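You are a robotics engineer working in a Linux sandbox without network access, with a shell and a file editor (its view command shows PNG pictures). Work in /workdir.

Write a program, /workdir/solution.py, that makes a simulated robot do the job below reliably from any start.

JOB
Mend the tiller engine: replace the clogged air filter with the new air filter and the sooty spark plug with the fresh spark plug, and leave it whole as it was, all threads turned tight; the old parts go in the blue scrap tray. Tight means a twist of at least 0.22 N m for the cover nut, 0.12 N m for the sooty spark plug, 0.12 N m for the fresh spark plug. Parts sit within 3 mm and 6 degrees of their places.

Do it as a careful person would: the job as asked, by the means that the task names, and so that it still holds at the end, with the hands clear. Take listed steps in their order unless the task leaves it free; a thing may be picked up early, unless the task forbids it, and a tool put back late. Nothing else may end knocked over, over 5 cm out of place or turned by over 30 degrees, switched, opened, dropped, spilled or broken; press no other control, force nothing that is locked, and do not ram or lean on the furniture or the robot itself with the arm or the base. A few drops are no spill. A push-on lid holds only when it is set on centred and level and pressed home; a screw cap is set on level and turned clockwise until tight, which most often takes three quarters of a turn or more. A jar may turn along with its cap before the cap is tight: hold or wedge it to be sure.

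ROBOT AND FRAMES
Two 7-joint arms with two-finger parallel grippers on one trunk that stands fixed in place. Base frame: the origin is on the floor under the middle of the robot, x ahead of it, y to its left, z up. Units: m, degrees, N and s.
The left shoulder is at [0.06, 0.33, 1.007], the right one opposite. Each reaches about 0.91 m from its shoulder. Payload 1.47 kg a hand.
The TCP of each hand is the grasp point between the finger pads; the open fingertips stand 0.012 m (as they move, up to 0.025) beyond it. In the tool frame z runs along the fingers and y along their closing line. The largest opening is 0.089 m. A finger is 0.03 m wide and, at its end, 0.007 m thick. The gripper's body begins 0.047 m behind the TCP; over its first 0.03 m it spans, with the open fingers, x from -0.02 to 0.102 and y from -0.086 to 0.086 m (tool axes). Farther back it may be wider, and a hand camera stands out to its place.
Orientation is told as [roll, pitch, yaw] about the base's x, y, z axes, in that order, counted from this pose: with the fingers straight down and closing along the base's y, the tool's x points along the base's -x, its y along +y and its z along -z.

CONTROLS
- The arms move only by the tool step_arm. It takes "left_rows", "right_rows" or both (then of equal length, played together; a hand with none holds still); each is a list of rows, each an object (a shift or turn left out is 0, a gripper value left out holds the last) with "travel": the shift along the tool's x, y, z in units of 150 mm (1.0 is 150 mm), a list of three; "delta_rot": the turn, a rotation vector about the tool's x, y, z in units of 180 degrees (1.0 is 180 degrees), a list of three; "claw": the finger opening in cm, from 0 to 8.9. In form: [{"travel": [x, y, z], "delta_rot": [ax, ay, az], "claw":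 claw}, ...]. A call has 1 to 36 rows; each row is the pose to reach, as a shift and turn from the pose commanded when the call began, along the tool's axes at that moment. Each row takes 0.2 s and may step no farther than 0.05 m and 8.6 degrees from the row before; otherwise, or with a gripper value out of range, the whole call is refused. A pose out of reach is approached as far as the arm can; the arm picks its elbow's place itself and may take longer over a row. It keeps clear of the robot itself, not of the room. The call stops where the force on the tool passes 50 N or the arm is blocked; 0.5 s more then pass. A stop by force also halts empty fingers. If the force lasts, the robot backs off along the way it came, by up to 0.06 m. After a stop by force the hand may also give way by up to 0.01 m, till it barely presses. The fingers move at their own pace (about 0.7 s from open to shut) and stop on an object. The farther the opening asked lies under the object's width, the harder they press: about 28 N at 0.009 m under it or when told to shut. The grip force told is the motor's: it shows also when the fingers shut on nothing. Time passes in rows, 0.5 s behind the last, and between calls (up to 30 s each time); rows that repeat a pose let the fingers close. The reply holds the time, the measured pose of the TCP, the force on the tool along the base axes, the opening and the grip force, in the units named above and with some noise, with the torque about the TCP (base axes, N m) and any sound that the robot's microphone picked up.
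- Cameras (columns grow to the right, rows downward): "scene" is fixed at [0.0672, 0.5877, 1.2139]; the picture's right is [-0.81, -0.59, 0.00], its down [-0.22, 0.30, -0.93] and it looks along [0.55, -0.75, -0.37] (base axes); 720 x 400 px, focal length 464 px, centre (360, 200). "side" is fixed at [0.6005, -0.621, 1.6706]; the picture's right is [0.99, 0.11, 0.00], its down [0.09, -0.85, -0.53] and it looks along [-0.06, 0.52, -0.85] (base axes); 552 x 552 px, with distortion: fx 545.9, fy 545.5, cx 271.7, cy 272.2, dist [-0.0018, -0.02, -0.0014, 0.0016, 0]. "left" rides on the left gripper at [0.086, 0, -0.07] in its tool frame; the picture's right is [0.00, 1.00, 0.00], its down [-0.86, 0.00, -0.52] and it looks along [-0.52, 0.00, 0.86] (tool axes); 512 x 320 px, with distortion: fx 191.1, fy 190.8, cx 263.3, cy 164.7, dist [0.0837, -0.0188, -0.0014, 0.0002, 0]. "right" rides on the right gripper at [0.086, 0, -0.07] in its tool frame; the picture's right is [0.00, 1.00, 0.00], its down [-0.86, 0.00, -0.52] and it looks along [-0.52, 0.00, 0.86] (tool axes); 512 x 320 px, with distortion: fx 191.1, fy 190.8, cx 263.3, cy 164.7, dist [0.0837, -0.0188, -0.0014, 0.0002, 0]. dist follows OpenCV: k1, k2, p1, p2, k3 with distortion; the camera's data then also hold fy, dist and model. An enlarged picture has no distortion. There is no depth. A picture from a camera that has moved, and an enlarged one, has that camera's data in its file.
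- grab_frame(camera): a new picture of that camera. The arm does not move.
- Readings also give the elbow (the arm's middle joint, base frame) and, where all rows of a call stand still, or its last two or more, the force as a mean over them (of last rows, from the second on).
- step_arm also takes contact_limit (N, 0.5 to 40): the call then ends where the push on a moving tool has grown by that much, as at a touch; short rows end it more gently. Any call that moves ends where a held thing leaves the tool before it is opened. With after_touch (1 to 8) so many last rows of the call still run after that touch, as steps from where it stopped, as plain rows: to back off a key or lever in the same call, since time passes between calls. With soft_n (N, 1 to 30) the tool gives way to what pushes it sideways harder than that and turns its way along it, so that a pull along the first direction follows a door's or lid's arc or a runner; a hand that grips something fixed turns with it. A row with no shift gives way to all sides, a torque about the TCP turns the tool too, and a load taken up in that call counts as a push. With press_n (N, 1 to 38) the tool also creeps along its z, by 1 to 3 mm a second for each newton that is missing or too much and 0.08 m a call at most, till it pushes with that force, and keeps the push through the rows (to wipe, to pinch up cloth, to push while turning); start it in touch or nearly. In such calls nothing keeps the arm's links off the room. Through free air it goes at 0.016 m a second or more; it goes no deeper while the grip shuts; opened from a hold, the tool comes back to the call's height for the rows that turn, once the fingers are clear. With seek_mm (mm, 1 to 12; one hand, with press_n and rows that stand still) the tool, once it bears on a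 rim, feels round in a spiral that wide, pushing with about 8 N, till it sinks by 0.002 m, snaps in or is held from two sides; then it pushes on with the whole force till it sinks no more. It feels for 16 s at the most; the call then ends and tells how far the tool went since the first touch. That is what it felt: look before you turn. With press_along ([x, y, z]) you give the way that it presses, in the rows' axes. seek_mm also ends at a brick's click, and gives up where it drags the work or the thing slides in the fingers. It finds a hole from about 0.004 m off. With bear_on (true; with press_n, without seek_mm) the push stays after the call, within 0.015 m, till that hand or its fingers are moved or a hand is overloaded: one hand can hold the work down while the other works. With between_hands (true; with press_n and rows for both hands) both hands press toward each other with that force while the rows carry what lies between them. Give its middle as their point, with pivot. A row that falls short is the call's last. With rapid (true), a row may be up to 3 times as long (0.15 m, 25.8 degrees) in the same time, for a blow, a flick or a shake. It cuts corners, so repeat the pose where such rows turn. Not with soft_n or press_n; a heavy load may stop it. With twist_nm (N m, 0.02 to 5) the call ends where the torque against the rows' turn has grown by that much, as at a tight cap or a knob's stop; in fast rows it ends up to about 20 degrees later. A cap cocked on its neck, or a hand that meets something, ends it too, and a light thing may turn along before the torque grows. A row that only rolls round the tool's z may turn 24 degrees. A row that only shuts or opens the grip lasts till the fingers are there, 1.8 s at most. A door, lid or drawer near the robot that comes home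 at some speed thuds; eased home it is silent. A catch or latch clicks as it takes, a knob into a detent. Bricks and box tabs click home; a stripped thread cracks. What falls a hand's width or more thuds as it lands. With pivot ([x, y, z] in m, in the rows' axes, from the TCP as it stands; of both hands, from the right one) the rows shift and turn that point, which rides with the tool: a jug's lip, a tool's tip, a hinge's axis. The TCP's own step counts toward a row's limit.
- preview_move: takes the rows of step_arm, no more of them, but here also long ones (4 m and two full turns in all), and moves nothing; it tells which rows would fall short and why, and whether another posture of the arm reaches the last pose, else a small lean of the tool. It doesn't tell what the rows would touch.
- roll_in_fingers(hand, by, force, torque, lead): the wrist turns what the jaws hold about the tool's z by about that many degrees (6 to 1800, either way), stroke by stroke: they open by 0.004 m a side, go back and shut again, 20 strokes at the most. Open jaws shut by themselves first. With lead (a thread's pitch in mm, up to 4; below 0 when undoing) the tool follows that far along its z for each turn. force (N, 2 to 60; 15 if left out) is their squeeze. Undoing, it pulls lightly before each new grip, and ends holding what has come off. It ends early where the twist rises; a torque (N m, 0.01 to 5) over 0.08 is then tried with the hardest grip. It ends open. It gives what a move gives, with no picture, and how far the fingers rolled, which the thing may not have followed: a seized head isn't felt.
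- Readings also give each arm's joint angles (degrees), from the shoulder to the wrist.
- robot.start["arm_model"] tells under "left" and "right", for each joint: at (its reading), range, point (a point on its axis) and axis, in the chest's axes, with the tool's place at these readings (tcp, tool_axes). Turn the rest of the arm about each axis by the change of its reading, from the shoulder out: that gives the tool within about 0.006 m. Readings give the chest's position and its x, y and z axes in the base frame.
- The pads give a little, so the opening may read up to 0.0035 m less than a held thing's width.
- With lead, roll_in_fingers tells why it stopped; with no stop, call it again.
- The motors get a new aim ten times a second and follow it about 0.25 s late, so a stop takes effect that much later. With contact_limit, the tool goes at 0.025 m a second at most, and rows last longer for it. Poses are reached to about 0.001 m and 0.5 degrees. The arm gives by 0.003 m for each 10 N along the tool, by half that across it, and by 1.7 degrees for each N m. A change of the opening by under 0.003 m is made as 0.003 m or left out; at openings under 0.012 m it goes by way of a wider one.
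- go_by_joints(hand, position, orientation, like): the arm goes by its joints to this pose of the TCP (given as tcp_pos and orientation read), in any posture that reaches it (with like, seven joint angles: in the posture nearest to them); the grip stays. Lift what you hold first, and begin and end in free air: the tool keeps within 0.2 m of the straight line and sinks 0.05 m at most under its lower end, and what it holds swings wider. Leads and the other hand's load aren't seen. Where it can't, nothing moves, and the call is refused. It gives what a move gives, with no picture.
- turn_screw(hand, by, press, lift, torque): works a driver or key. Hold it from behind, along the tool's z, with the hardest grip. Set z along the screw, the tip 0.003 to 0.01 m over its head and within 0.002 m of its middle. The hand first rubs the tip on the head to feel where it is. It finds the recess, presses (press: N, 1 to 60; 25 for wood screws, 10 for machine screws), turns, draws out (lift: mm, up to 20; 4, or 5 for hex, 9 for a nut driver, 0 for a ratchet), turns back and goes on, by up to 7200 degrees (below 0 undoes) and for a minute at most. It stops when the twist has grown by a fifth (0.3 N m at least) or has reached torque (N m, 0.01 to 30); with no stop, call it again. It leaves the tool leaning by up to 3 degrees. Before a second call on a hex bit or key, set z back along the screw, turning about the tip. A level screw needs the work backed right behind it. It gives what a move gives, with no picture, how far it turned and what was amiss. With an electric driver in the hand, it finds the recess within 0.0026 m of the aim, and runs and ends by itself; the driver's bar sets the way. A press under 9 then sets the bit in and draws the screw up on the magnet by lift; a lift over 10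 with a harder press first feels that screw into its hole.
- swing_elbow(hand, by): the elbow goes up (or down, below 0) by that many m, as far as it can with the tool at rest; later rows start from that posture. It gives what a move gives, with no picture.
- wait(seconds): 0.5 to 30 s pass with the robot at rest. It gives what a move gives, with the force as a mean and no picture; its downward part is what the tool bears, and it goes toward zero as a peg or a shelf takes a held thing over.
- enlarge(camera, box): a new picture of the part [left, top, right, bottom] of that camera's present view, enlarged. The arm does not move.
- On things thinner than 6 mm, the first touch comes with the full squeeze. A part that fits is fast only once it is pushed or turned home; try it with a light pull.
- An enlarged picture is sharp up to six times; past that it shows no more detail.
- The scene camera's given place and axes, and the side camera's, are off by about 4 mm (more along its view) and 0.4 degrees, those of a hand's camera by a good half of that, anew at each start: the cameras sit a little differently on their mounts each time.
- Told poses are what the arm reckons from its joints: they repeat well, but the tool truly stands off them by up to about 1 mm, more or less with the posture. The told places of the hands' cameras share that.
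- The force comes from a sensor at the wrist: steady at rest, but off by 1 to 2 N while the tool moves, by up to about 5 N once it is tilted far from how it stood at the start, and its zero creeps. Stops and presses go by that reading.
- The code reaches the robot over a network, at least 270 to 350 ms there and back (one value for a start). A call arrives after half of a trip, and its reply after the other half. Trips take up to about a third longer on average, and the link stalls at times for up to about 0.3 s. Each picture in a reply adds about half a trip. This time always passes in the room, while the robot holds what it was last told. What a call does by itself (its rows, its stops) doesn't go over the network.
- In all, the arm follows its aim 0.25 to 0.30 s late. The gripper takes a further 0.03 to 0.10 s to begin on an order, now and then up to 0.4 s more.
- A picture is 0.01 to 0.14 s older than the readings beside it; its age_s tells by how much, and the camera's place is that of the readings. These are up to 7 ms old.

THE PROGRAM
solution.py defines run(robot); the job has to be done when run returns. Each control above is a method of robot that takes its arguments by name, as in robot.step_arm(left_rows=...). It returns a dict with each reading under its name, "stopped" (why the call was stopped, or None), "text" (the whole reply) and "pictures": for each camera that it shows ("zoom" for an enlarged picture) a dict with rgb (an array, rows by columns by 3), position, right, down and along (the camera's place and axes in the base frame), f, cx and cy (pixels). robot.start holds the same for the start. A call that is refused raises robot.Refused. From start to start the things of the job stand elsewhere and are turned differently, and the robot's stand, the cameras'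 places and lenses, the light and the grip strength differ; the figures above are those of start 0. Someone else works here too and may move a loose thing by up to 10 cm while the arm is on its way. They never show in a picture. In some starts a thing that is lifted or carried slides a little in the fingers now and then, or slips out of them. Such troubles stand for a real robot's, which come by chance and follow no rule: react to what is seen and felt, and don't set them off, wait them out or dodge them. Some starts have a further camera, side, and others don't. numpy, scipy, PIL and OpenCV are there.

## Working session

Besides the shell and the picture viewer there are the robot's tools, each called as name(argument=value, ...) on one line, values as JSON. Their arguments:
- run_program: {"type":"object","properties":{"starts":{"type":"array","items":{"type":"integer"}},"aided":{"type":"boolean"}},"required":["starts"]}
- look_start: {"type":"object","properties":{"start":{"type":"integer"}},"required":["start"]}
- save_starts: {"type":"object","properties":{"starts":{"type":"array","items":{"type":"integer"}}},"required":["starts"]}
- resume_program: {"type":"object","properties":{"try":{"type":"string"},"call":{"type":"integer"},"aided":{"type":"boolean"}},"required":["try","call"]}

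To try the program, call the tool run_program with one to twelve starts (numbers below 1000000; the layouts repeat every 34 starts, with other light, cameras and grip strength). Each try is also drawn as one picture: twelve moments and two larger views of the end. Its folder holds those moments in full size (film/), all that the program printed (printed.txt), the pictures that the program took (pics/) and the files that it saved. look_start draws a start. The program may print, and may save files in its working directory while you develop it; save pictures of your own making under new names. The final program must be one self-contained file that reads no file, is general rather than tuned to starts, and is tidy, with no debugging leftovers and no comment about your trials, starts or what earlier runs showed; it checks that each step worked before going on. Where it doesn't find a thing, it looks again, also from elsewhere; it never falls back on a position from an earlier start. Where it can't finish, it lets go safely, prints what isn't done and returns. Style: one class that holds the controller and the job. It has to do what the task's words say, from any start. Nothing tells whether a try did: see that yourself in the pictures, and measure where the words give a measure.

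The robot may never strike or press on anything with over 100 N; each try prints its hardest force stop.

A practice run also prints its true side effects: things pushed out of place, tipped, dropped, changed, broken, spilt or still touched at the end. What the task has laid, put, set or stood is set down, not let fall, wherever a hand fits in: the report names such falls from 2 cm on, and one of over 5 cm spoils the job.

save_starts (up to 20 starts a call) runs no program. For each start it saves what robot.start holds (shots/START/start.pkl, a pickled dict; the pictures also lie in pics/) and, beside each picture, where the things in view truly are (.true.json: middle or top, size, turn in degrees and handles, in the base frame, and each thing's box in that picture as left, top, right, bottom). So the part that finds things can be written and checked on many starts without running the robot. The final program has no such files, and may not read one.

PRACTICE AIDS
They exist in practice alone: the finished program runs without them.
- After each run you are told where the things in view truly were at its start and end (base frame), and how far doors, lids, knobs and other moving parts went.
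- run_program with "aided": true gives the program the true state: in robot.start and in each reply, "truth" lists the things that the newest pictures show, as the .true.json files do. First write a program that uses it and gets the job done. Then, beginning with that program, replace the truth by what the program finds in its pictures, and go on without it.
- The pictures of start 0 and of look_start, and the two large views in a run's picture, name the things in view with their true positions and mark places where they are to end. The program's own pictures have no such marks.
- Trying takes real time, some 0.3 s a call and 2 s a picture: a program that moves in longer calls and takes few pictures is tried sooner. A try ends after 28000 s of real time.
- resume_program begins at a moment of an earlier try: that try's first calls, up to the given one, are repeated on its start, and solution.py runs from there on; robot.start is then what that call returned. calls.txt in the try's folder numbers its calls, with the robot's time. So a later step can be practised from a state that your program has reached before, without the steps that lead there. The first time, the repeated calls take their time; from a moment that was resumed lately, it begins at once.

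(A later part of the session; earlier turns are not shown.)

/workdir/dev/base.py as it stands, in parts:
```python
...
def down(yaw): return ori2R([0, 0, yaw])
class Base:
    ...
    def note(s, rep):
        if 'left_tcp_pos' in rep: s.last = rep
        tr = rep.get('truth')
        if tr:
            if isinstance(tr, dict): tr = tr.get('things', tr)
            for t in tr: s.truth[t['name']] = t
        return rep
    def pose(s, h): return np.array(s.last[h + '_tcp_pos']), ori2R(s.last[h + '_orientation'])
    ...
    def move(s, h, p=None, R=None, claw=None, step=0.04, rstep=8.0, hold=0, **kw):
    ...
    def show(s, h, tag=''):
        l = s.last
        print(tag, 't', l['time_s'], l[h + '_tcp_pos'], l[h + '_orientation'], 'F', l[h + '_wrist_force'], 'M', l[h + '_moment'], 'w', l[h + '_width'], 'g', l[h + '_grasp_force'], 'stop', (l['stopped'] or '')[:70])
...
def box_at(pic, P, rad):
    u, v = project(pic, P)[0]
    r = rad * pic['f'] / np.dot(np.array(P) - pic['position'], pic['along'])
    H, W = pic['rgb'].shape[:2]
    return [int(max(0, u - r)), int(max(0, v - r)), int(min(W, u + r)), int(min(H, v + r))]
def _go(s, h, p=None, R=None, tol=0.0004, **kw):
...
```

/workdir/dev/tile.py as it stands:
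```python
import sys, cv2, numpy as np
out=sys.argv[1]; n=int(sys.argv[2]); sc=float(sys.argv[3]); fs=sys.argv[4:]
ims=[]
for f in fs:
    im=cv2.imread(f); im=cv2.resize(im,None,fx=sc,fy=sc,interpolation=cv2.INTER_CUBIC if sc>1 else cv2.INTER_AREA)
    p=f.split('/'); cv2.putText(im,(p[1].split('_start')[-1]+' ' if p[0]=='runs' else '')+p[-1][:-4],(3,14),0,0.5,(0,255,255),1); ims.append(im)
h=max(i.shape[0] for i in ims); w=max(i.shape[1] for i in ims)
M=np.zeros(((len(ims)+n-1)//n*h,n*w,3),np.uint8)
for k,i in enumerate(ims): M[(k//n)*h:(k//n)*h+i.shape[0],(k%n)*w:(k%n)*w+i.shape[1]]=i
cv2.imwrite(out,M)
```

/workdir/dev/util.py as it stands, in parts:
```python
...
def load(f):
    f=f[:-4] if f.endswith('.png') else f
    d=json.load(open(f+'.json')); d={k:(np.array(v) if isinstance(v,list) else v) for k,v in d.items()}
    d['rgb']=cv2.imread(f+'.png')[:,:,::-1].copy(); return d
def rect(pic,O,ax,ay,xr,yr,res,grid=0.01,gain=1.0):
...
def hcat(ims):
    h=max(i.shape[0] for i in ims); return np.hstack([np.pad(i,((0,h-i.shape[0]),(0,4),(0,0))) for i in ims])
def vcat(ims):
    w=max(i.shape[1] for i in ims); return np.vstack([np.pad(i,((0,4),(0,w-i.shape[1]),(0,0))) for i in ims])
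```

View /workdir/dev/m1.png

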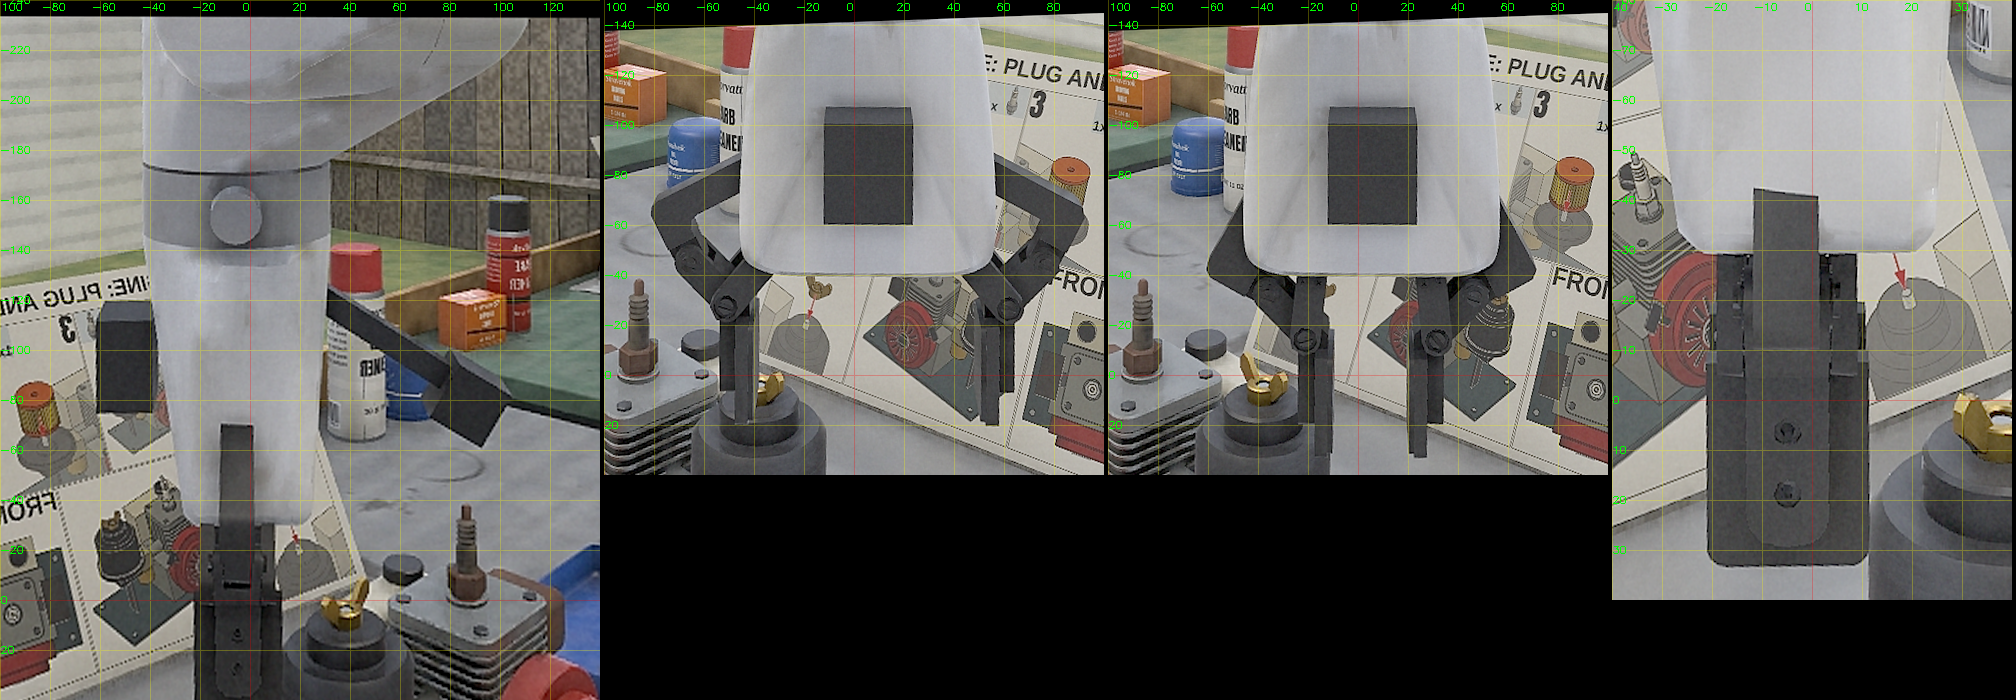

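```bash
cd /workdir; cat > dev/g2.py <<'E'
from util import *
import glob
fs=sorted(glob.glob('runs/010_start2/pics/*zoom.png')); ps=[load(f) for f in fs]
O=np.array([0.6,-0.132,0.74])
a=rect(ps[4],O+[0,0,0.129],[0,1,0],[1,0,0],(-0.06,0.21),(-0.1,0.1),0.0004,0.02,1.4)
b=rect(ps[5],O+[0,0,0.004],[0,1,0],[1,0,0],(-0.08,0.21),(-0.1,0.1),0.0004,0.02,1.4)
c=rect(ps[8],O,[0,-1,0],[0,0,-1],(-0.21,0.08),(-0.2,0.06),0.0005,0.02,1.4)
d=rect(ps[6],[0.56,-0.312,0.762],[0,1,0],[1,0,0],(-0.035,0.035),(-0.035,0.035),0.00016,0.005,1.0)
e=rect(ps[9],[0.56,-0.312,0.762],[0,1,0],[1,0,0],(-0.035,0.035),(-0.06,0.035),0.00016,0.005,1.0)
t=np.radians(-75-90); 
for t in (np.radians(15),):
  ax=np.array([np.cos(t)*np.cos(0.14),np.sin(t)*np.cos(0.14),np.sin(0.14)]); ay=np.array([-np.sin(t),np.cos(t),0])
  f=rect(ps[7],[0.706,-0.149,0.749],ax,ay,(-0.04,0.04),(-0.02,0.02),0.0001,0.005,1.0)
cv2.imwrite('dev/m1.png',vcat([hcat([a,b,c]),hcat([d,e,f])]))
E
python3 dev/g2.py
```

```text
(no output)
```

View /workdir/dev/m1.png

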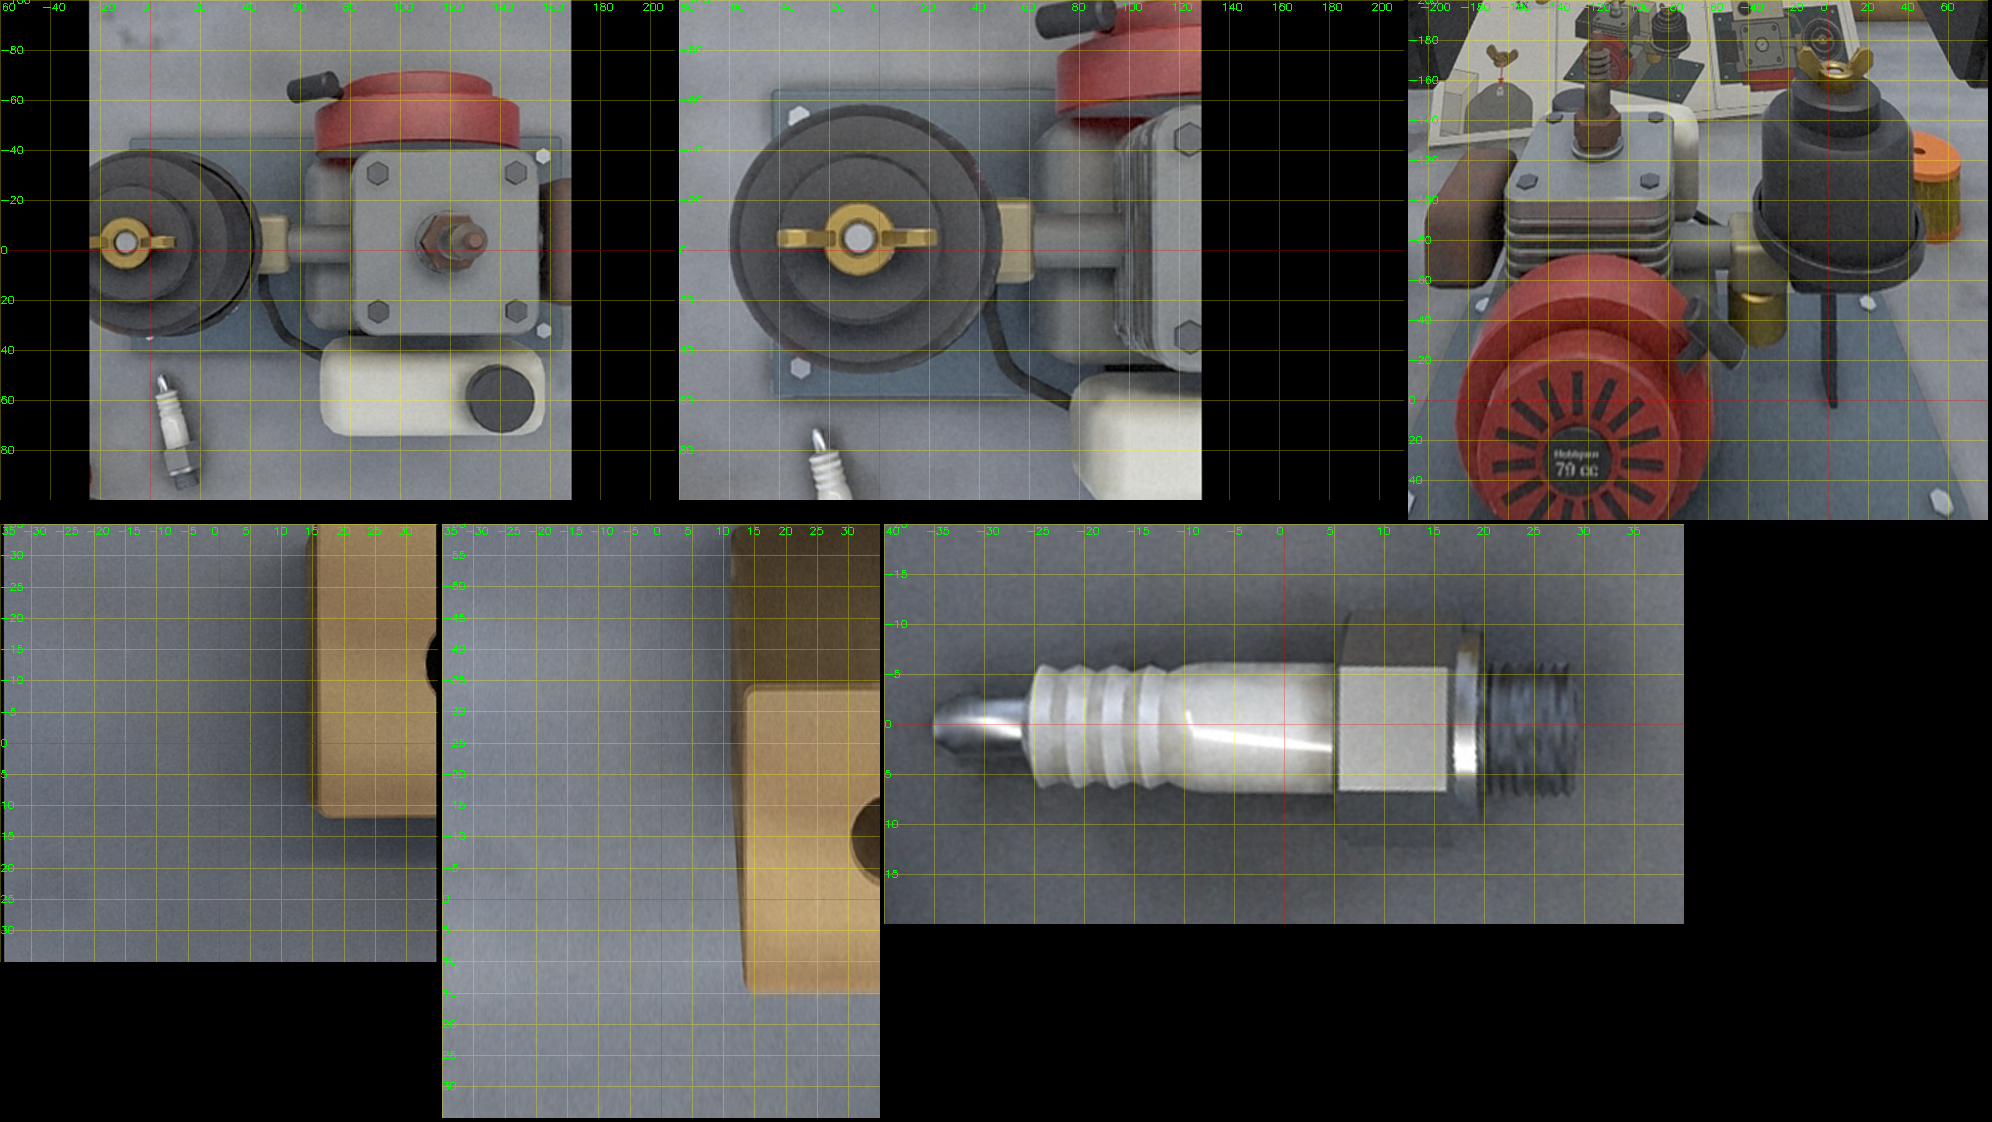

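```bash
cd /workdir; python3 - <<'E'
s=open('dev/base.py').read()
s=s.replace("return [int(max(0, u - r)), int(max(0, v - r)), int(min(W, u + r)), int(min(H, v + r))]","return [int(np.clip(u - r, 0, W - 20)), int(np.clip(v - r, 0, H - 20)), int(np.clip(u + r, 20, W)), int(np.clip(v + r, 20, H))]")
open('dev/base.py','w').write(s)
E
cat > dev/e9.py <<'E'
def run(robot):
    b = Base(robot); h = 'right'; T = b.truth
    b.move('left', [0.3, 0.45, 1.15], down(20))
    blk = np.array([0.55, -0.322, 0.762])
    b.move(h, [0.55, -0.322, 1.0], down(-90), claw=0.02)
    b.go(h, blk + [0, 0, 0.06], down(-90)); b.zh(h, blk, 0.035)
    b.move(h, None, down(-180)); b.go(h, blk + [0, 0, 0.06], down(-180)); b.zh(h, blk, 0.035)
    b.move(h, None, down(-270)); b.go(h, blk + [0, 0, 0.06], down(-270)); b.zh(h, blk, 0.035)
    b.move(h, blk + [0, 0, 0.035]); b.move(h, blk + [0, 0, 0.015], step=0.001, contact_limit=3); b.show(h, 'block top')
    b.move(h, blk + [0, 0, 0.06]); b.move(h, None, down(-180))
    t = T['fresh spark plug']; c = np.array(t['centre']); az = np.radians(t['yaw'] + 90); el = np.radians(8)
    a = np.array([np.cos(az) * np.cos(el), np.sin(az) * np.cos(el), np.sin(el)]); y = np.array([-np.sin(az), np.cos(az), 0]); v = np.cross(a, y)
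    tip = c + a * 0.0322; th = np.radians(10)
    z = -v * np.cos(th) + a * np.sin(th); x = -a * np.cos(th) - v * np.sin(th); R = np.stack([x, np.cross(z, x), z], 1)
    edge = tip - a * 0.041 + v * (-0.0007); p = edge - z * 0.025
    b.move(h, p - z * 0.06, down(-180), claw=0.024); b.move(h, None, down(-270)); b.go(h, p - z * 0.04, R); b.show(h, 'above'); b.zh(h, c, 0.04)
    b.move(h, p + z * 0.004, step=0.001, contact_limit=3) if False else None
    b.move(h, p - z * 0.008, step=0.01); b.move(h, p + z * 0.004, step=0.001, contact_limit=3); b.show(h, 'touch'); print(p)
    b.move(h, b.cmd[h][0] - z * 0.0008, claw=0.003, hold=3); b.show(h, 'grip'); b.zh(h, c, 0.04); print(b.t('fresh spark plug'))
    pg, Rg = b.pose(h); tipT = Rg.T @ (tip - pg); aT = Rg.T @ a; print(tipT, aT)
    b.move(h, pg + [0, 0, 0.1]); b.show(h, 'lift'); b.zh(h, b.pose(h)[0] + Rg @ (tipT - 0.032 * aT), 0.04); print(b.t('fresh spark plug'))
    b.move(h, [0.55, -0.38, 0.88], down(-210)); b.move(h, None, down(-120)); b.show(h)
    be = np.radians(60); f = np.array([np.cos(be), np.sin(be), 0]); up = np.array([0, 0, 1.])
    z = f * np.cos(th) - up * np.sin(th); x = up * np.cos(th) + f * np.sin(th); R = np.stack([x, np.cross(z, x), z], 1)
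    b.move(h, blk + [0, 0, 0.06] - R @ tipT, R); b.show(h, 'level'); print(b.last['right_joint angles'], b.extra())
    b.go(h, blk + [0, 0, 0.01] - R @ tipT, R); b.show(h, 'over'); b.zh(h, blk + [0, 0, 0.025], 0.04); print(b.t('fresh spark plug'))
    b.note(robot.enlarge(camera='side', box=box_at(robot.start['pictures']['side'], blk, 0.2))); b.zs(blk, 0.12)
E
cat dev/base.py dev/e9.py > solution.py
```

```text
(no output)
```

run_program(starts=[0], aided=true)

```text
start 0: the program ran to its end; ended at 82 s after 59 calls; force stops 0; side effects: te plug is still touched; picture: runs/011_start0/film.png
truly, at the start (base frame, m): new air filter middle [0.463, -0.122, 0.764], turned -27.0 degrees; air cleaner cover middle [0.6, -0.182, 0.865], turned -90.0 degrees; fresh spark plug middle [0.559, -0.414, 0.749], turned -54.0 degrees; cover nut middle [0.6, -0.182, 0.909], turned -90.0 degrees; sooty spark plug middle [0.6, -0.062, 0.895], turned -90.0 degrees; blue scrap tray top [0.61, 0.17, 0.744], turned -90.0 degrees
truly, at the end (base frame, m): new air filter middle [0.463, -0.122, 0.764], turned -27.0 degrees; air cleaner cover middle [0.6, -0.182, 0.865], turned -90.0 degrees; fresh spark plug middle [0.55, -0.322, 0.805], turned 149.0 degrees; cover nut middle [0.6, -0.182, 0.909], turned -90.0 degrees; sooty spark plug middle [0.6, -0.062, 0.895], turned -90.0 degrees; blue scrap tray top [0.61, 0.17, 0.744], turned -90.0 degrees
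block top t 36.3 [0.5508, -0.3211, 0.7893] [0.0, 0.1, 89.7] F [-0.1, 0.1, 0.3] M [-0.04, -0.02, 0.0] w 0.0205 g 0.0 stop stopped in row 11 (right hand): the force on the tool changed by as mu
above t 52.1 [0.536, -0.4312, 0.8093] [0.0, -18.0, 35.7] F [0.4, 0.2, 0.5] M [-0.04, 0.08, -0.01] w 0.0244 g 0.0 stop 
touch t 58.1 [0.5475, -0.4234, 0.7686] [0.0, -18.0, 36.1] F [0.2, 0.0, 0.4] M [-0.02, 0.05, 0.0] w 0.0244 g 0.1 stop stopped in row 12 (right hand): the force on the tool changed by as mu
[ 0.54577875 -0.4236058   0.7708585 ]
grip t 60.0 [0.5464, -0.4239, 0.7688] [0.0, -18.0, 36.1] F [0.1, 0.3, 0.3] M [-0.03, 0.04, -0.01] w 0.0129 g 24.8 stop 
fresh spark plug: [0.559, -0.415, 0.749] yaw -54.0 tilt 98 [0.734, 0.764]
[-0.04082218  0.00051957  0.02937089] [-0.98480632 -0.00172834  0.17364771]
lift t 62.4 [0.5454, -0.4243, 0.8691] [0.0, -18.0, 36.2] F [0.9, 0.2, -0.3] M [-0.02, 0.14, 0.01] w 0.0129 g 24.6 stop 
fresh spark plug: [0.558, -0.416, 0.849] yaw -54.0 tilt 98 [0.835, 0.864]
 t 70.6 [0.5496, -0.3804, 0.8797] [0.0, 0.1, -120.1] F [0.3, 0.0, -0.2] M [-0.01, 0.03, 0.0] w 0.0129 g 24.8 stop 
level t 73.7 [0.5384, -0.3411, 0.8674] [1.1, 79.9, -119.0] F [1.4, 0.7, 1.1] M [-0.17, 0.17, 0.11] w 0.0129 g 25.1 stop 
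[5.2, 29.8, -37.8, 130.2, 94.5, 96.4, -154.2] []
over t 79.1 [0.5391, -0.3402, 0.8178] [0.7, 79.9, -119.4] F [0.4, 0.1, 0.5] M [-0.09, 0.11, 0.04] w 0.0129 g 24.5 stop 
fresh spark plug: [0.55, -0.322, 0.805] yaw 149.0 tilt 0 [0.773, 0.837]
```

```bash
cd /workdir; R=runs/011_start0; tail -6 $R/calls.txt; python3 dev/tile.py dev/m1.png 3 0.9 $(ls $R/pics/*zoom.png | tail -9)
```

```text
54 79.1 s step_arm
55 79.4 s grab_frame
56 79.9 s enlarge
57 80.4 s enlarge
58 80.9 s grab_frame
59 81.4 s enlarge
```

View /workdir/dev/m1.png

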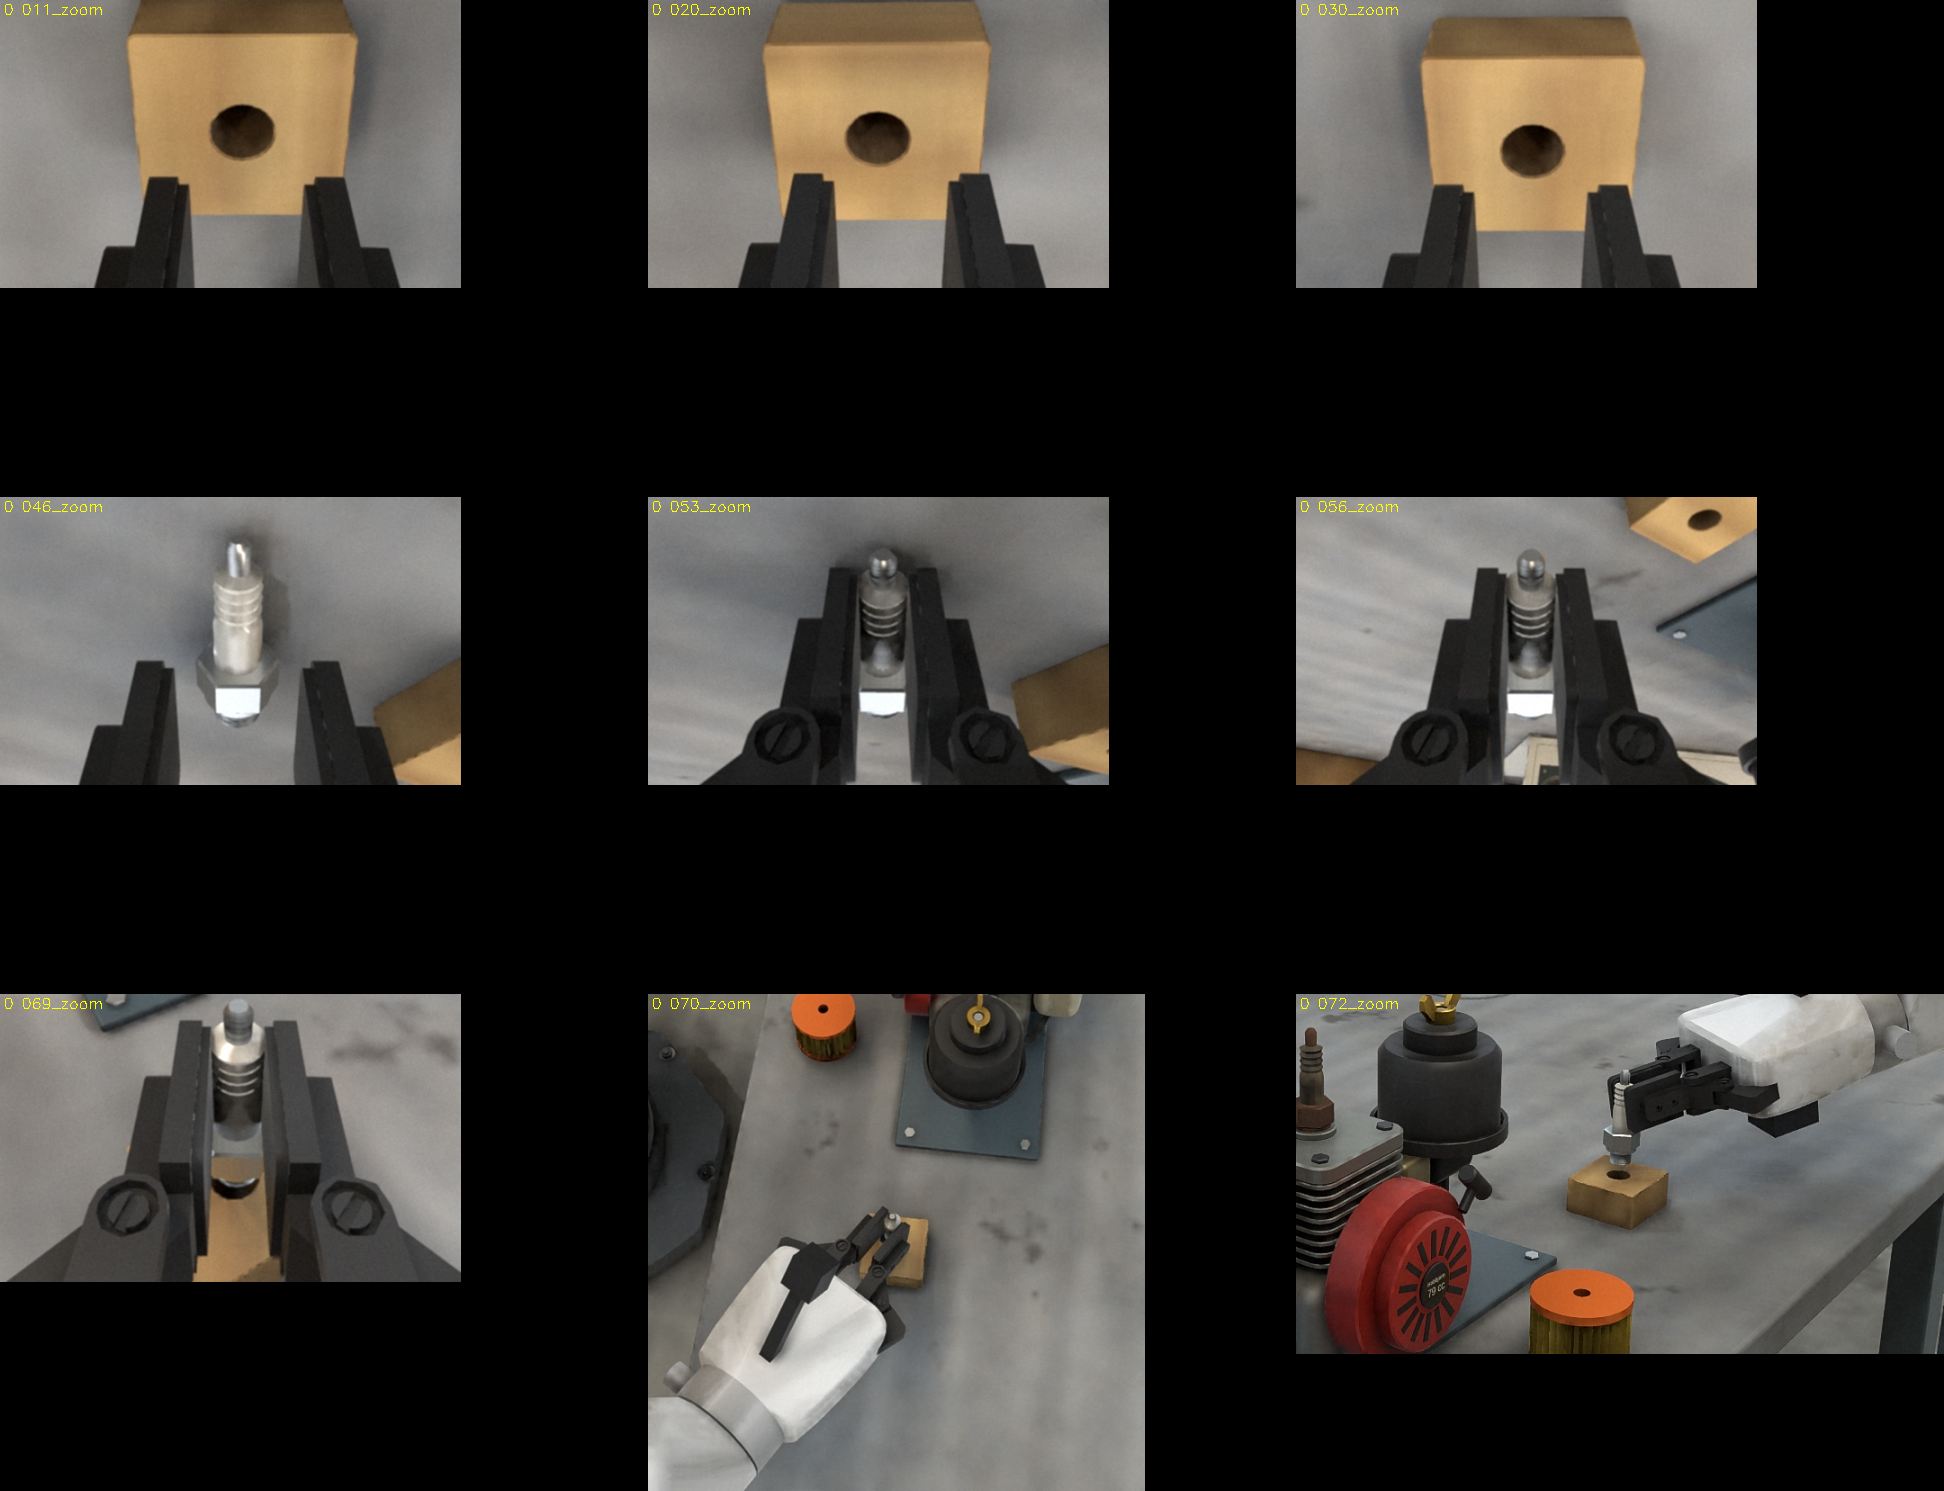

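```bash
cd /workdir; cat > dev/e10.py <<'E'
def run(robot):
    b = Base(robot); h = 'right'; N = 'fresh spark plug'
    blk = np.array([0.55, -0.322, 0.764]); p0, R = b.pose(h)
    for d in ([0.003, 0, 0], [0, 0.002, 0], [-0.001, 0, 0]):
        b.go(h, p0 + d + [0, 0, -0.003], R); b.show(h, f'over {d}')
        b.move(h, b.cmd[h][0] + [0, 0, -0.02], step=0.001, contact_limit=3); b.show(h, 'touch')
        if b.pose(h)[0][2] > p0[2] - 0.014:
            b.move(h, press_n=8, press_along=(b.cmd[h][1].T @ [0, 0, -1]).tolist(), seek_mm=5, hold=3); b.show(h, 'seek'); print(b.extra())
        b.zs(blk); print(b.t(N))
        if d[0] != -0.001:
            b.move(h, b.pose(h)[0] + [0, 0, 0.016], step=0.003); b.zs(blk); print(b.t(N))
    b.move(h, claw=0.03); b.move(h, b.cmd[h][0] - R[:, 2] * 0.03 + [0, 0, 0.01], step=0.01); b.zs(blk); print(b.t(N))
    b.move(h, b.cmd[h][0] + [0, 0, 0.08]); b.move(h, [0.55, -0.34, 0.89], down(-120))
    b.go(h, [0.55, -0.322, 0.85], down(-120), claw=0.034); b.zh(h, blk + [0, 0, 0.025], 0.035)
    b.move(h, None, down(-210)); b.go(h, [0.55, -0.322, 0.85], down(-210)); b.zh(h, blk + [0, 0, 0.025], 0.035)
    b.go(h, [0.55, -0.322, 0.793], down(-210), step=0.01); b.move(h, claw=0.01); b.show(h, 'grip'); b.zs(blk); print(b.t(N))
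    for k in range(4):
        b.move(h, b.cmd[h][0] + [0.003, 0, 0], hold=2); b.show(h, 'push')
    b.zs(blk); print(b.t(N))
E
cat dev/base.py dev/e10.py > solution.py
```

```text
(no output)
```

resume_program(try="runs/011_start0", call=54, aided=true)

```text
start 0: the program ran to its end; ended at 162 s after 57 calls; force stops 0; side effects: te plug is still touched; picture: runs/012_start0/film.png
truly, at the start (base frame, m): new air filter middle [0.463, -0.122, 0.764], turned -27.0 degrees; air cleaner cover middle [0.6, -0.182, 0.865], turned -90.0 degrees; fresh spark plug middle [0.559, -0.414, 0.749], turned -54.0 degrees; cover nut middle [0.6, -0.182, 0.909], turned -90.0 degrees; sooty spark plug middle [0.6, -0.062, 0.895], turned -90.0 degrees; blue scrap tray top [0.61, 0.17, 0.744], turned -90.0 degrees
truly, at the end (base frame, m): new air filter middle [0.463, -0.122, 0.764], turned -27.0 degrees; air cleaner cover middle [0.6, -0.182, 0.865], turned -90.0 degrees; fresh spark plug middle [0.552, -0.321, 0.787], turned 150.0 degrees; cover nut middle [0.6, -0.182, 0.909], turned -90.0 degrees; sooty spark plug middle [0.6, -0.062, 0.895], turned -90.0 degrees; blue scrap tray top [0.61, 0.17, 0.744], turned -90.0 degrees
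 stop stopped in row 4 (right hand): it sank and bears again, or is held fro
['the right tool went since the first touch: [-0.0049, 0.0018, -0.0102]', 'stopped in row 4 (right hand): it sank and bears again, or is held from two sides; the commanded pose is now the measured one']
fresh spark plug: [0.55, -0.318, 0.787] yaw 148.0 tilt 5 [0.754, 0.821]
fresh spark plug: [0.55, -0.318, 0.803] yaw 148.0 tilt 5 [0.77, 0.836]
over [0, 0.002, 0] t 107.8 [0.5403, -0.3385, 0.8142] [0.7, 79.9, -119.4] F [1.0, 0.2, 0.7] M [-0.12, 0.14, 0.09] w 0.0119 g 22.5 stop 
touch t 110.9 [0.54, -0.3383, 0.8067] [0.6, 79.9, -119.5] F [0.5, 0.2, 1.4] M [-0.12, 0.16, 0.1] w 0.0119 g 22.1 stop stopped in row 12 (right hand): the force on the tool changed by as mu
seek t 113.7 [0.5391, -0.3396, 0.7982] [0.1, 81.7, -119.9] F [0.7, 0.0, 1.6] M [-0.07, 0.11, 0.1] w 0.0119 g 22.2 stop stopped in row 4 (right hand): it sank and bears again, or is held fro
['the right tool went since the first touch: [-0.0009, -0.0009, -0.0082]', 'stopped in row 4 (right hand): it sank and bears again, or is held from two sides; the commanded pose is now the measured one']
fresh spark plug: [0.551, -0.318, 0.787] yaw 149.0 tilt 4 [0.754, 0.82]
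fresh spark plug: [0.552, -0.318, 0.803] yaw 149.0 tilt 4 [0.77, 0.836]
over [-0.001, 0, 0] t 122.0 [0.5385, -0.3401, 0.8152] [1.0, 80.1, -119.0] F [0.6, 0.0, 0.3] M [-0.06, 0.1, 0.07] w 0.0119 g 21.8 stop 
touch t 126.8 [0.5389, -0.3396, 0.799] [0.8, 80.2, -119.1] F [0.9, 1.0, 1.8] M [-0.03, 0.1, 0.08] w 0.0119 g 22.3 stop stopped in row 20 (right hand): the force on the tool changed by as mu
fresh spark plug: [0.551, -0.319, 0.787] yaw 149.0 tilt 5 [0.754, 0.821]
fresh spark plug: [0.55, -0.32, 0.787] yaw 149.0 tilt 0 [0.754, 0.819]
grip t 155.4 [0.5499, -0.3212, 0.7932] [-0.1, 0.0, 150.2] F [0.5, 1.9, 0.5] M [0.0, 0.0, 0.0] w 0.0208 g 27.9 stop 
fresh spark plug: [0.55, -0.321, 0.787] yaw 150.0 tilt 1 [0.754, 0.819]
push t 157.3 [0.551, -0.3213, 0.7932] [0.1, -0.3, 150.1] F [-3.9, 2.6, 4.5] M [0.0, 0.16, -0.02] w 0.0208 g 27.7 stop 
push t 158.8 [0.5513, -0.3212, 0.7933] [0.3, -0.6, 150.1] F [-9.1, 2.9, 7.1] M [0.01, 0.28, -0.02] w 0.0208 g 28.0 stop 
push t 160.2 [0.5519, -0.3209, 0.7934] [0.7, -1.1, 150.0] F [-17.2, 2.8, 11.4] M [0.01, 0.46, -0.03] w 0.0208 g 28.2 stop 
push t 161.7 [0.5524, -0.3209, 0.7932] [0.8, -1.5, 150.0] F [-22.4, 3.5, 14.0] M [0.05, 0.56, -0.03] w 0.0208 g 27.8 stop 
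fresh spark plug: [0.552, -0.321, 0.787] yaw 150.0 tilt 2 [0.754, 0.82]
```

```bash
cd /workdir; cat > dev/e11.py <<'E'
def run(robot):
    b = Base(robot); h = 'right'; S = np.array([0.6, -0.132, 0]); R = down(-90)
    def pick(P, op, cl):
        b.move(h, [P[0], P[1], 1.0], R, claw=op); b.move(h, np.array(P) + [0, 0, 0.02], R); b.go(h, P, R, step=0.01); b.move(h, claw=cl); b.show(h, 'grip')
        b.move(h, [P[0], P[1], 1.0], R); b.move(h, S + [0, 0, 1.0], R)
    def trial(N, z0, z1, offs, zs=0.88):
        for d in offs:
            b.go(h, S + [d, 0, z0], R); b.show(h, f'{N} over {d}')
            b.move(h, S + [d, 0, z1], R, step=0.002, contact_limit=3); b.show(h, 'touch')
            b.zs(S + [0, 0, zs], 0.06); print(b.t(N))
            if b.pose(h)[0][2] > z1 + 0.008:
                b.move(h, press_n=8, seek_mm=5, hold=3); b.show(h, 'seek'); print(b.extra()[0])
                b.zs(S + [0, 0, zs], 0.06); print(b.t(N))
            if d != offs[-1]: b.move(h, [*b.pose(h)[0][:2], z0], R, step=0.01)
    pick([0.48, -0.32, 0.785], 0.075, 0.04)
    trial('clogged air filter', 0.96, 0.87, [0.006, 0.003, 0.0015])
    b.move(h, claw=0.075); b.move(h, S + [0, 0, 1.0], R); b.zs(S + [0, 0, 0.88], 0.06); print(b.t('clogged air filter'))
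    pick([0.601, -0.419, 0.819], 0.065, 0.03)
    trial('air cleaner cover', 0.99, 0.905, [0.004, 0.0025, 0.0012])
    b.move(h, claw=0.065); b.move(h, S + [0, 0, 1.0], R); b.zs(S + [0, 0, 0.88], 0.06); print(b.t('air cleaner cover'))
    pick([0.48, -0.42, 0.7665], 0.04, 0.0)
    for d in (0.003, 0.002, 0.001, 0):
        b.go(h, S + [d, 0, 0.94], R); b.move(h, S + [d, 0, 0.92], R, step=0.001, contact_limit=3); b.show(h, f'nut touch {d}')
        b.zs(S + [0, 0, 0.9], 0.06); print(b.t('cover nut'))
    b.move(h, claw=0.046); b.zs(S + [0, 0, 0.9], 0.06); print(b.t('cover nut'))
    z = b.pose(h)[0][2]
    for k in range(14):
        b.move(h, claw=0.0, hold=2)
        b.move(h, S + [0, 0, z - 0.0008], down(-180), rstep=18, twist_nm=0.15)
        if not b.last['stopped']: b.move(h, S + [0, 0, z - 0.001], down(-270), rstep=18, twist_nm=0.15)
        b.show(h, f'in {k}'); z -= 0.000625
        if b.last['stopped']: break
        b.move(h, claw=0.046, hold=1); b.move(h, None, down(-180), rstep=22); b.move(h, S + [0, 0, z], down(-90), rstep=22)
        if k % 3 == 0: b.zs(S + [0, 0, 0.9], 0.06); print(b.t('cover nut'))
    for k in range(22):
        b.move(h, None, b.cmd[h][1] @ Rot.from_rotvec([0, 0, np.radians(3)]).as_matrix(), hold=3); print(b.last['right_orientation'][2], b.last['right_moment'][2], b.last['right_width'], b.extra())
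        if k % 4 == 3: b.zs(S + [0, 0, 0.9], 0.06); print(b.t('cover nut'))
E
cat dev/base.py dev/e11.py > solution.py
```

```text
(no output)
```

resume_program(try="runs/006_start2", call=224, aided=true)

```text
start 2: the program ran to its end; ended at 692 s after 208 calls; force stops 0; side effects: te nut is still touched; picture: runs/013_start2/film.png
truly, at the start (base frame, m): new air filter middle [0.735, -0.227, 0.764], turned 100.0 degrees; air cleaner cover middle [0.6, -0.132, 0.865], turned -90.0 degrees; fresh spark plug middle [0.706, -0.149, 0.749], turned -75.0 degrees; cover nut middle [0.6, -0.132, 0.909], turned -90.0 degrees; sooty spark plug middle [0.6, -0.012, 0.895], turned -90.0 degrees; blue scrap tray top [0.61, 0.22, 0.744], turned -90.0 degrees
truly, at the end (base frame, m): new air filter middle [0.735, -0.227, 0.764], turned 100.0 degrees; air cleaner cover middle [0.601, -0.132, 0.865], turned -91.0 degrees; fresh spark plug middle [0.706, -0.149, 0.749], turned -75.0 degrees; cover nut middle [0.6, -0.132, 0.909], turned -27.0 degrees; clogged air filter middle [0.599, -0.133, 0.856], turned -89.0 degrees; sooty spark plug middle [0.6, -0.012, 0.895], turned -90.0 degrees; blue scrap tray top [0.61, 0.22, 0.744], turned -90.0 degrees; leaflet middle [0.952, -0.019, 0.873], turned -80.0 degrees; scrap tray middle [0.61, 0.22, 0.755], turned -90.0 degrees
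.0 tilt 0 [0.905, 0.925]
cover nut: [0.6, -0.132, 0.915] yaw 84.0 tilt 0 [0.905, 0.925]
in 0 t 537.9 [0.5997, -0.132, 0.9316] [0.0, 0.0, 89.8] F [-3.2, 0.5, 0.3] M [0.0, 0.07, 0.04] w 0.0181 g 27.7 stop 
cover nut: [0.6, -0.132, 0.915] yaw -97.0 tilt 0 [0.905, 0.925]
in 1 t 549.5 [0.5997, -0.1318, 0.9307] [0.1, 0.0, 89.6] F [-3.4, -0.1, -0.1] M [0.0, 0.07, 0.04] w 0.0181 g 28.3 stop 
in 2 t 560.6 [0.5998, -0.1321, 0.9305] [0.0, -0.1, 90.0] F [-3.9, -0.5, 2.3] M [0.03, 0.09, 0.03] w 0.0181 g 27.6 stop 
in 3 t 572.3 [0.5999, -0.1317, 0.9297] [0.0, 0.1, 89.7] F [-3.1, 0.4, 0.4] M [0.04, 0.06, 0.02] w 0.0176 g 27.6 stop 
cover nut: [0.6, -0.132, 0.913] yaw 82.0 tilt 0 [0.903, 0.923]
in 4 t 583.9 [0.5998, -0.1316, 0.9291] [0.1, 0.0, 89.6] F [-2.4, 1.0, -0.2] M [-0.03, 0.14, 0.05] w 0.0176 g 28.1 stop 
in 5 t 595.2 [0.5998, -0.1322, 0.9282] [0.1, -0.1, 89.4] F [-3.0, 0.7, 0.0] M [0.05, 0.05, 0.04] w 0.0176 g 27.4 stop 
in 6 t 606.4 [0.6, -0.1323, 0.9274] [0.0, -0.1, 89.5] F [-3.3, 0.6, 0.3] M [-0.01, 0.0, 0.04] w 0.0176 g 28.0 stop 
cover nut: [0.6, -0.132, 0.911] yaw -100.0 tilt 0 [0.901, 0.921]
in 7 t 618.4 [0.5998, -0.1324, 0.9274] [0.0, -0.2, 89.9] F [-2.6, 0.3, 0.4] M [0.03, 0.21, 0.0] w 0.0176 g 27.8 stop 
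in 8 t 629.6 [0.5998, -0.132, 0.9263] [0.1, 0.1, 89.8] F [-2.7, 1.1, 0.0] M [0.02, 0.03, 0.02] w 0.0176 g 28.2 stop 
in 9 t 642.1 [0.5998, -0.1322, 0.9262] [-0.1, 0.0, 89.5] F [-2.5, 1.3, 0.6] M [0.06, 0.22, 0.04] w 0.0176 g 28.3 stop 
cover nut: [0.6, -0.132, 0.909] yaw 77.0 tilt 0 [0.899, 0.919]
in 10 t 652.2 [0.6002, -0.1319, 0.9257] [0.0, 0.0, -166.7] F [1.4, 0.5, -0.2] M [0.07, 0.03, 0.02] w 0.0172 g 26.9 stop stopped in row 6 (right hand): the torque grew by the amount asked; th
-169.4 0.14 0.0172 []
-172.6 0.21 0.0176 []
-175.5 0.12 0.0176 []
-178.7 0.12 0.0176 []
cover nut: [0.6, -0.132, 0.909] yaw -6.0 tilt 0 [0.899, 0.919]
178.4 0.16 0.0181 []
175.2 0.05 0.0181 []
172.5 0.08 0.0181 []
169.3 0.01 0.0181 []
cover nut: [0.6, -0.132, 0.909] yaw -7.0 tilt 0 [0.899, 0.919]
166.1 0.01 0.0181 []
163.1 0.0 0.0176 []
160.1 -0.04 0.0176 []
157.3 -0.01 0.0172 []
cover nut: [0.6, -0.132, 0.909] yaw -7.0 tilt 0 [0.899, 0.919]
154.1 -0.05 0.0168 []
151.5 0.18 0.0168 []
148.5 0.23 0.0164 []
145.7 0.25 0.0168 []
cover nut: [0.6, -0.132, 0.909] yaw -11.0 tilt 0 [0.899, 0.919]
142.8 0.23 0.0168 []
139.8 0.35 0.0172 []
137.0 0.4 0.0172 []
134.2 0.51 0.0172 []
cover nut: [0.6, -0.132, 0.909] yaw -22.0 tilt 0 [0.899, 0.919]
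131.1 0.49 0.0172 []
128.4 0.56 0.0176 []
```

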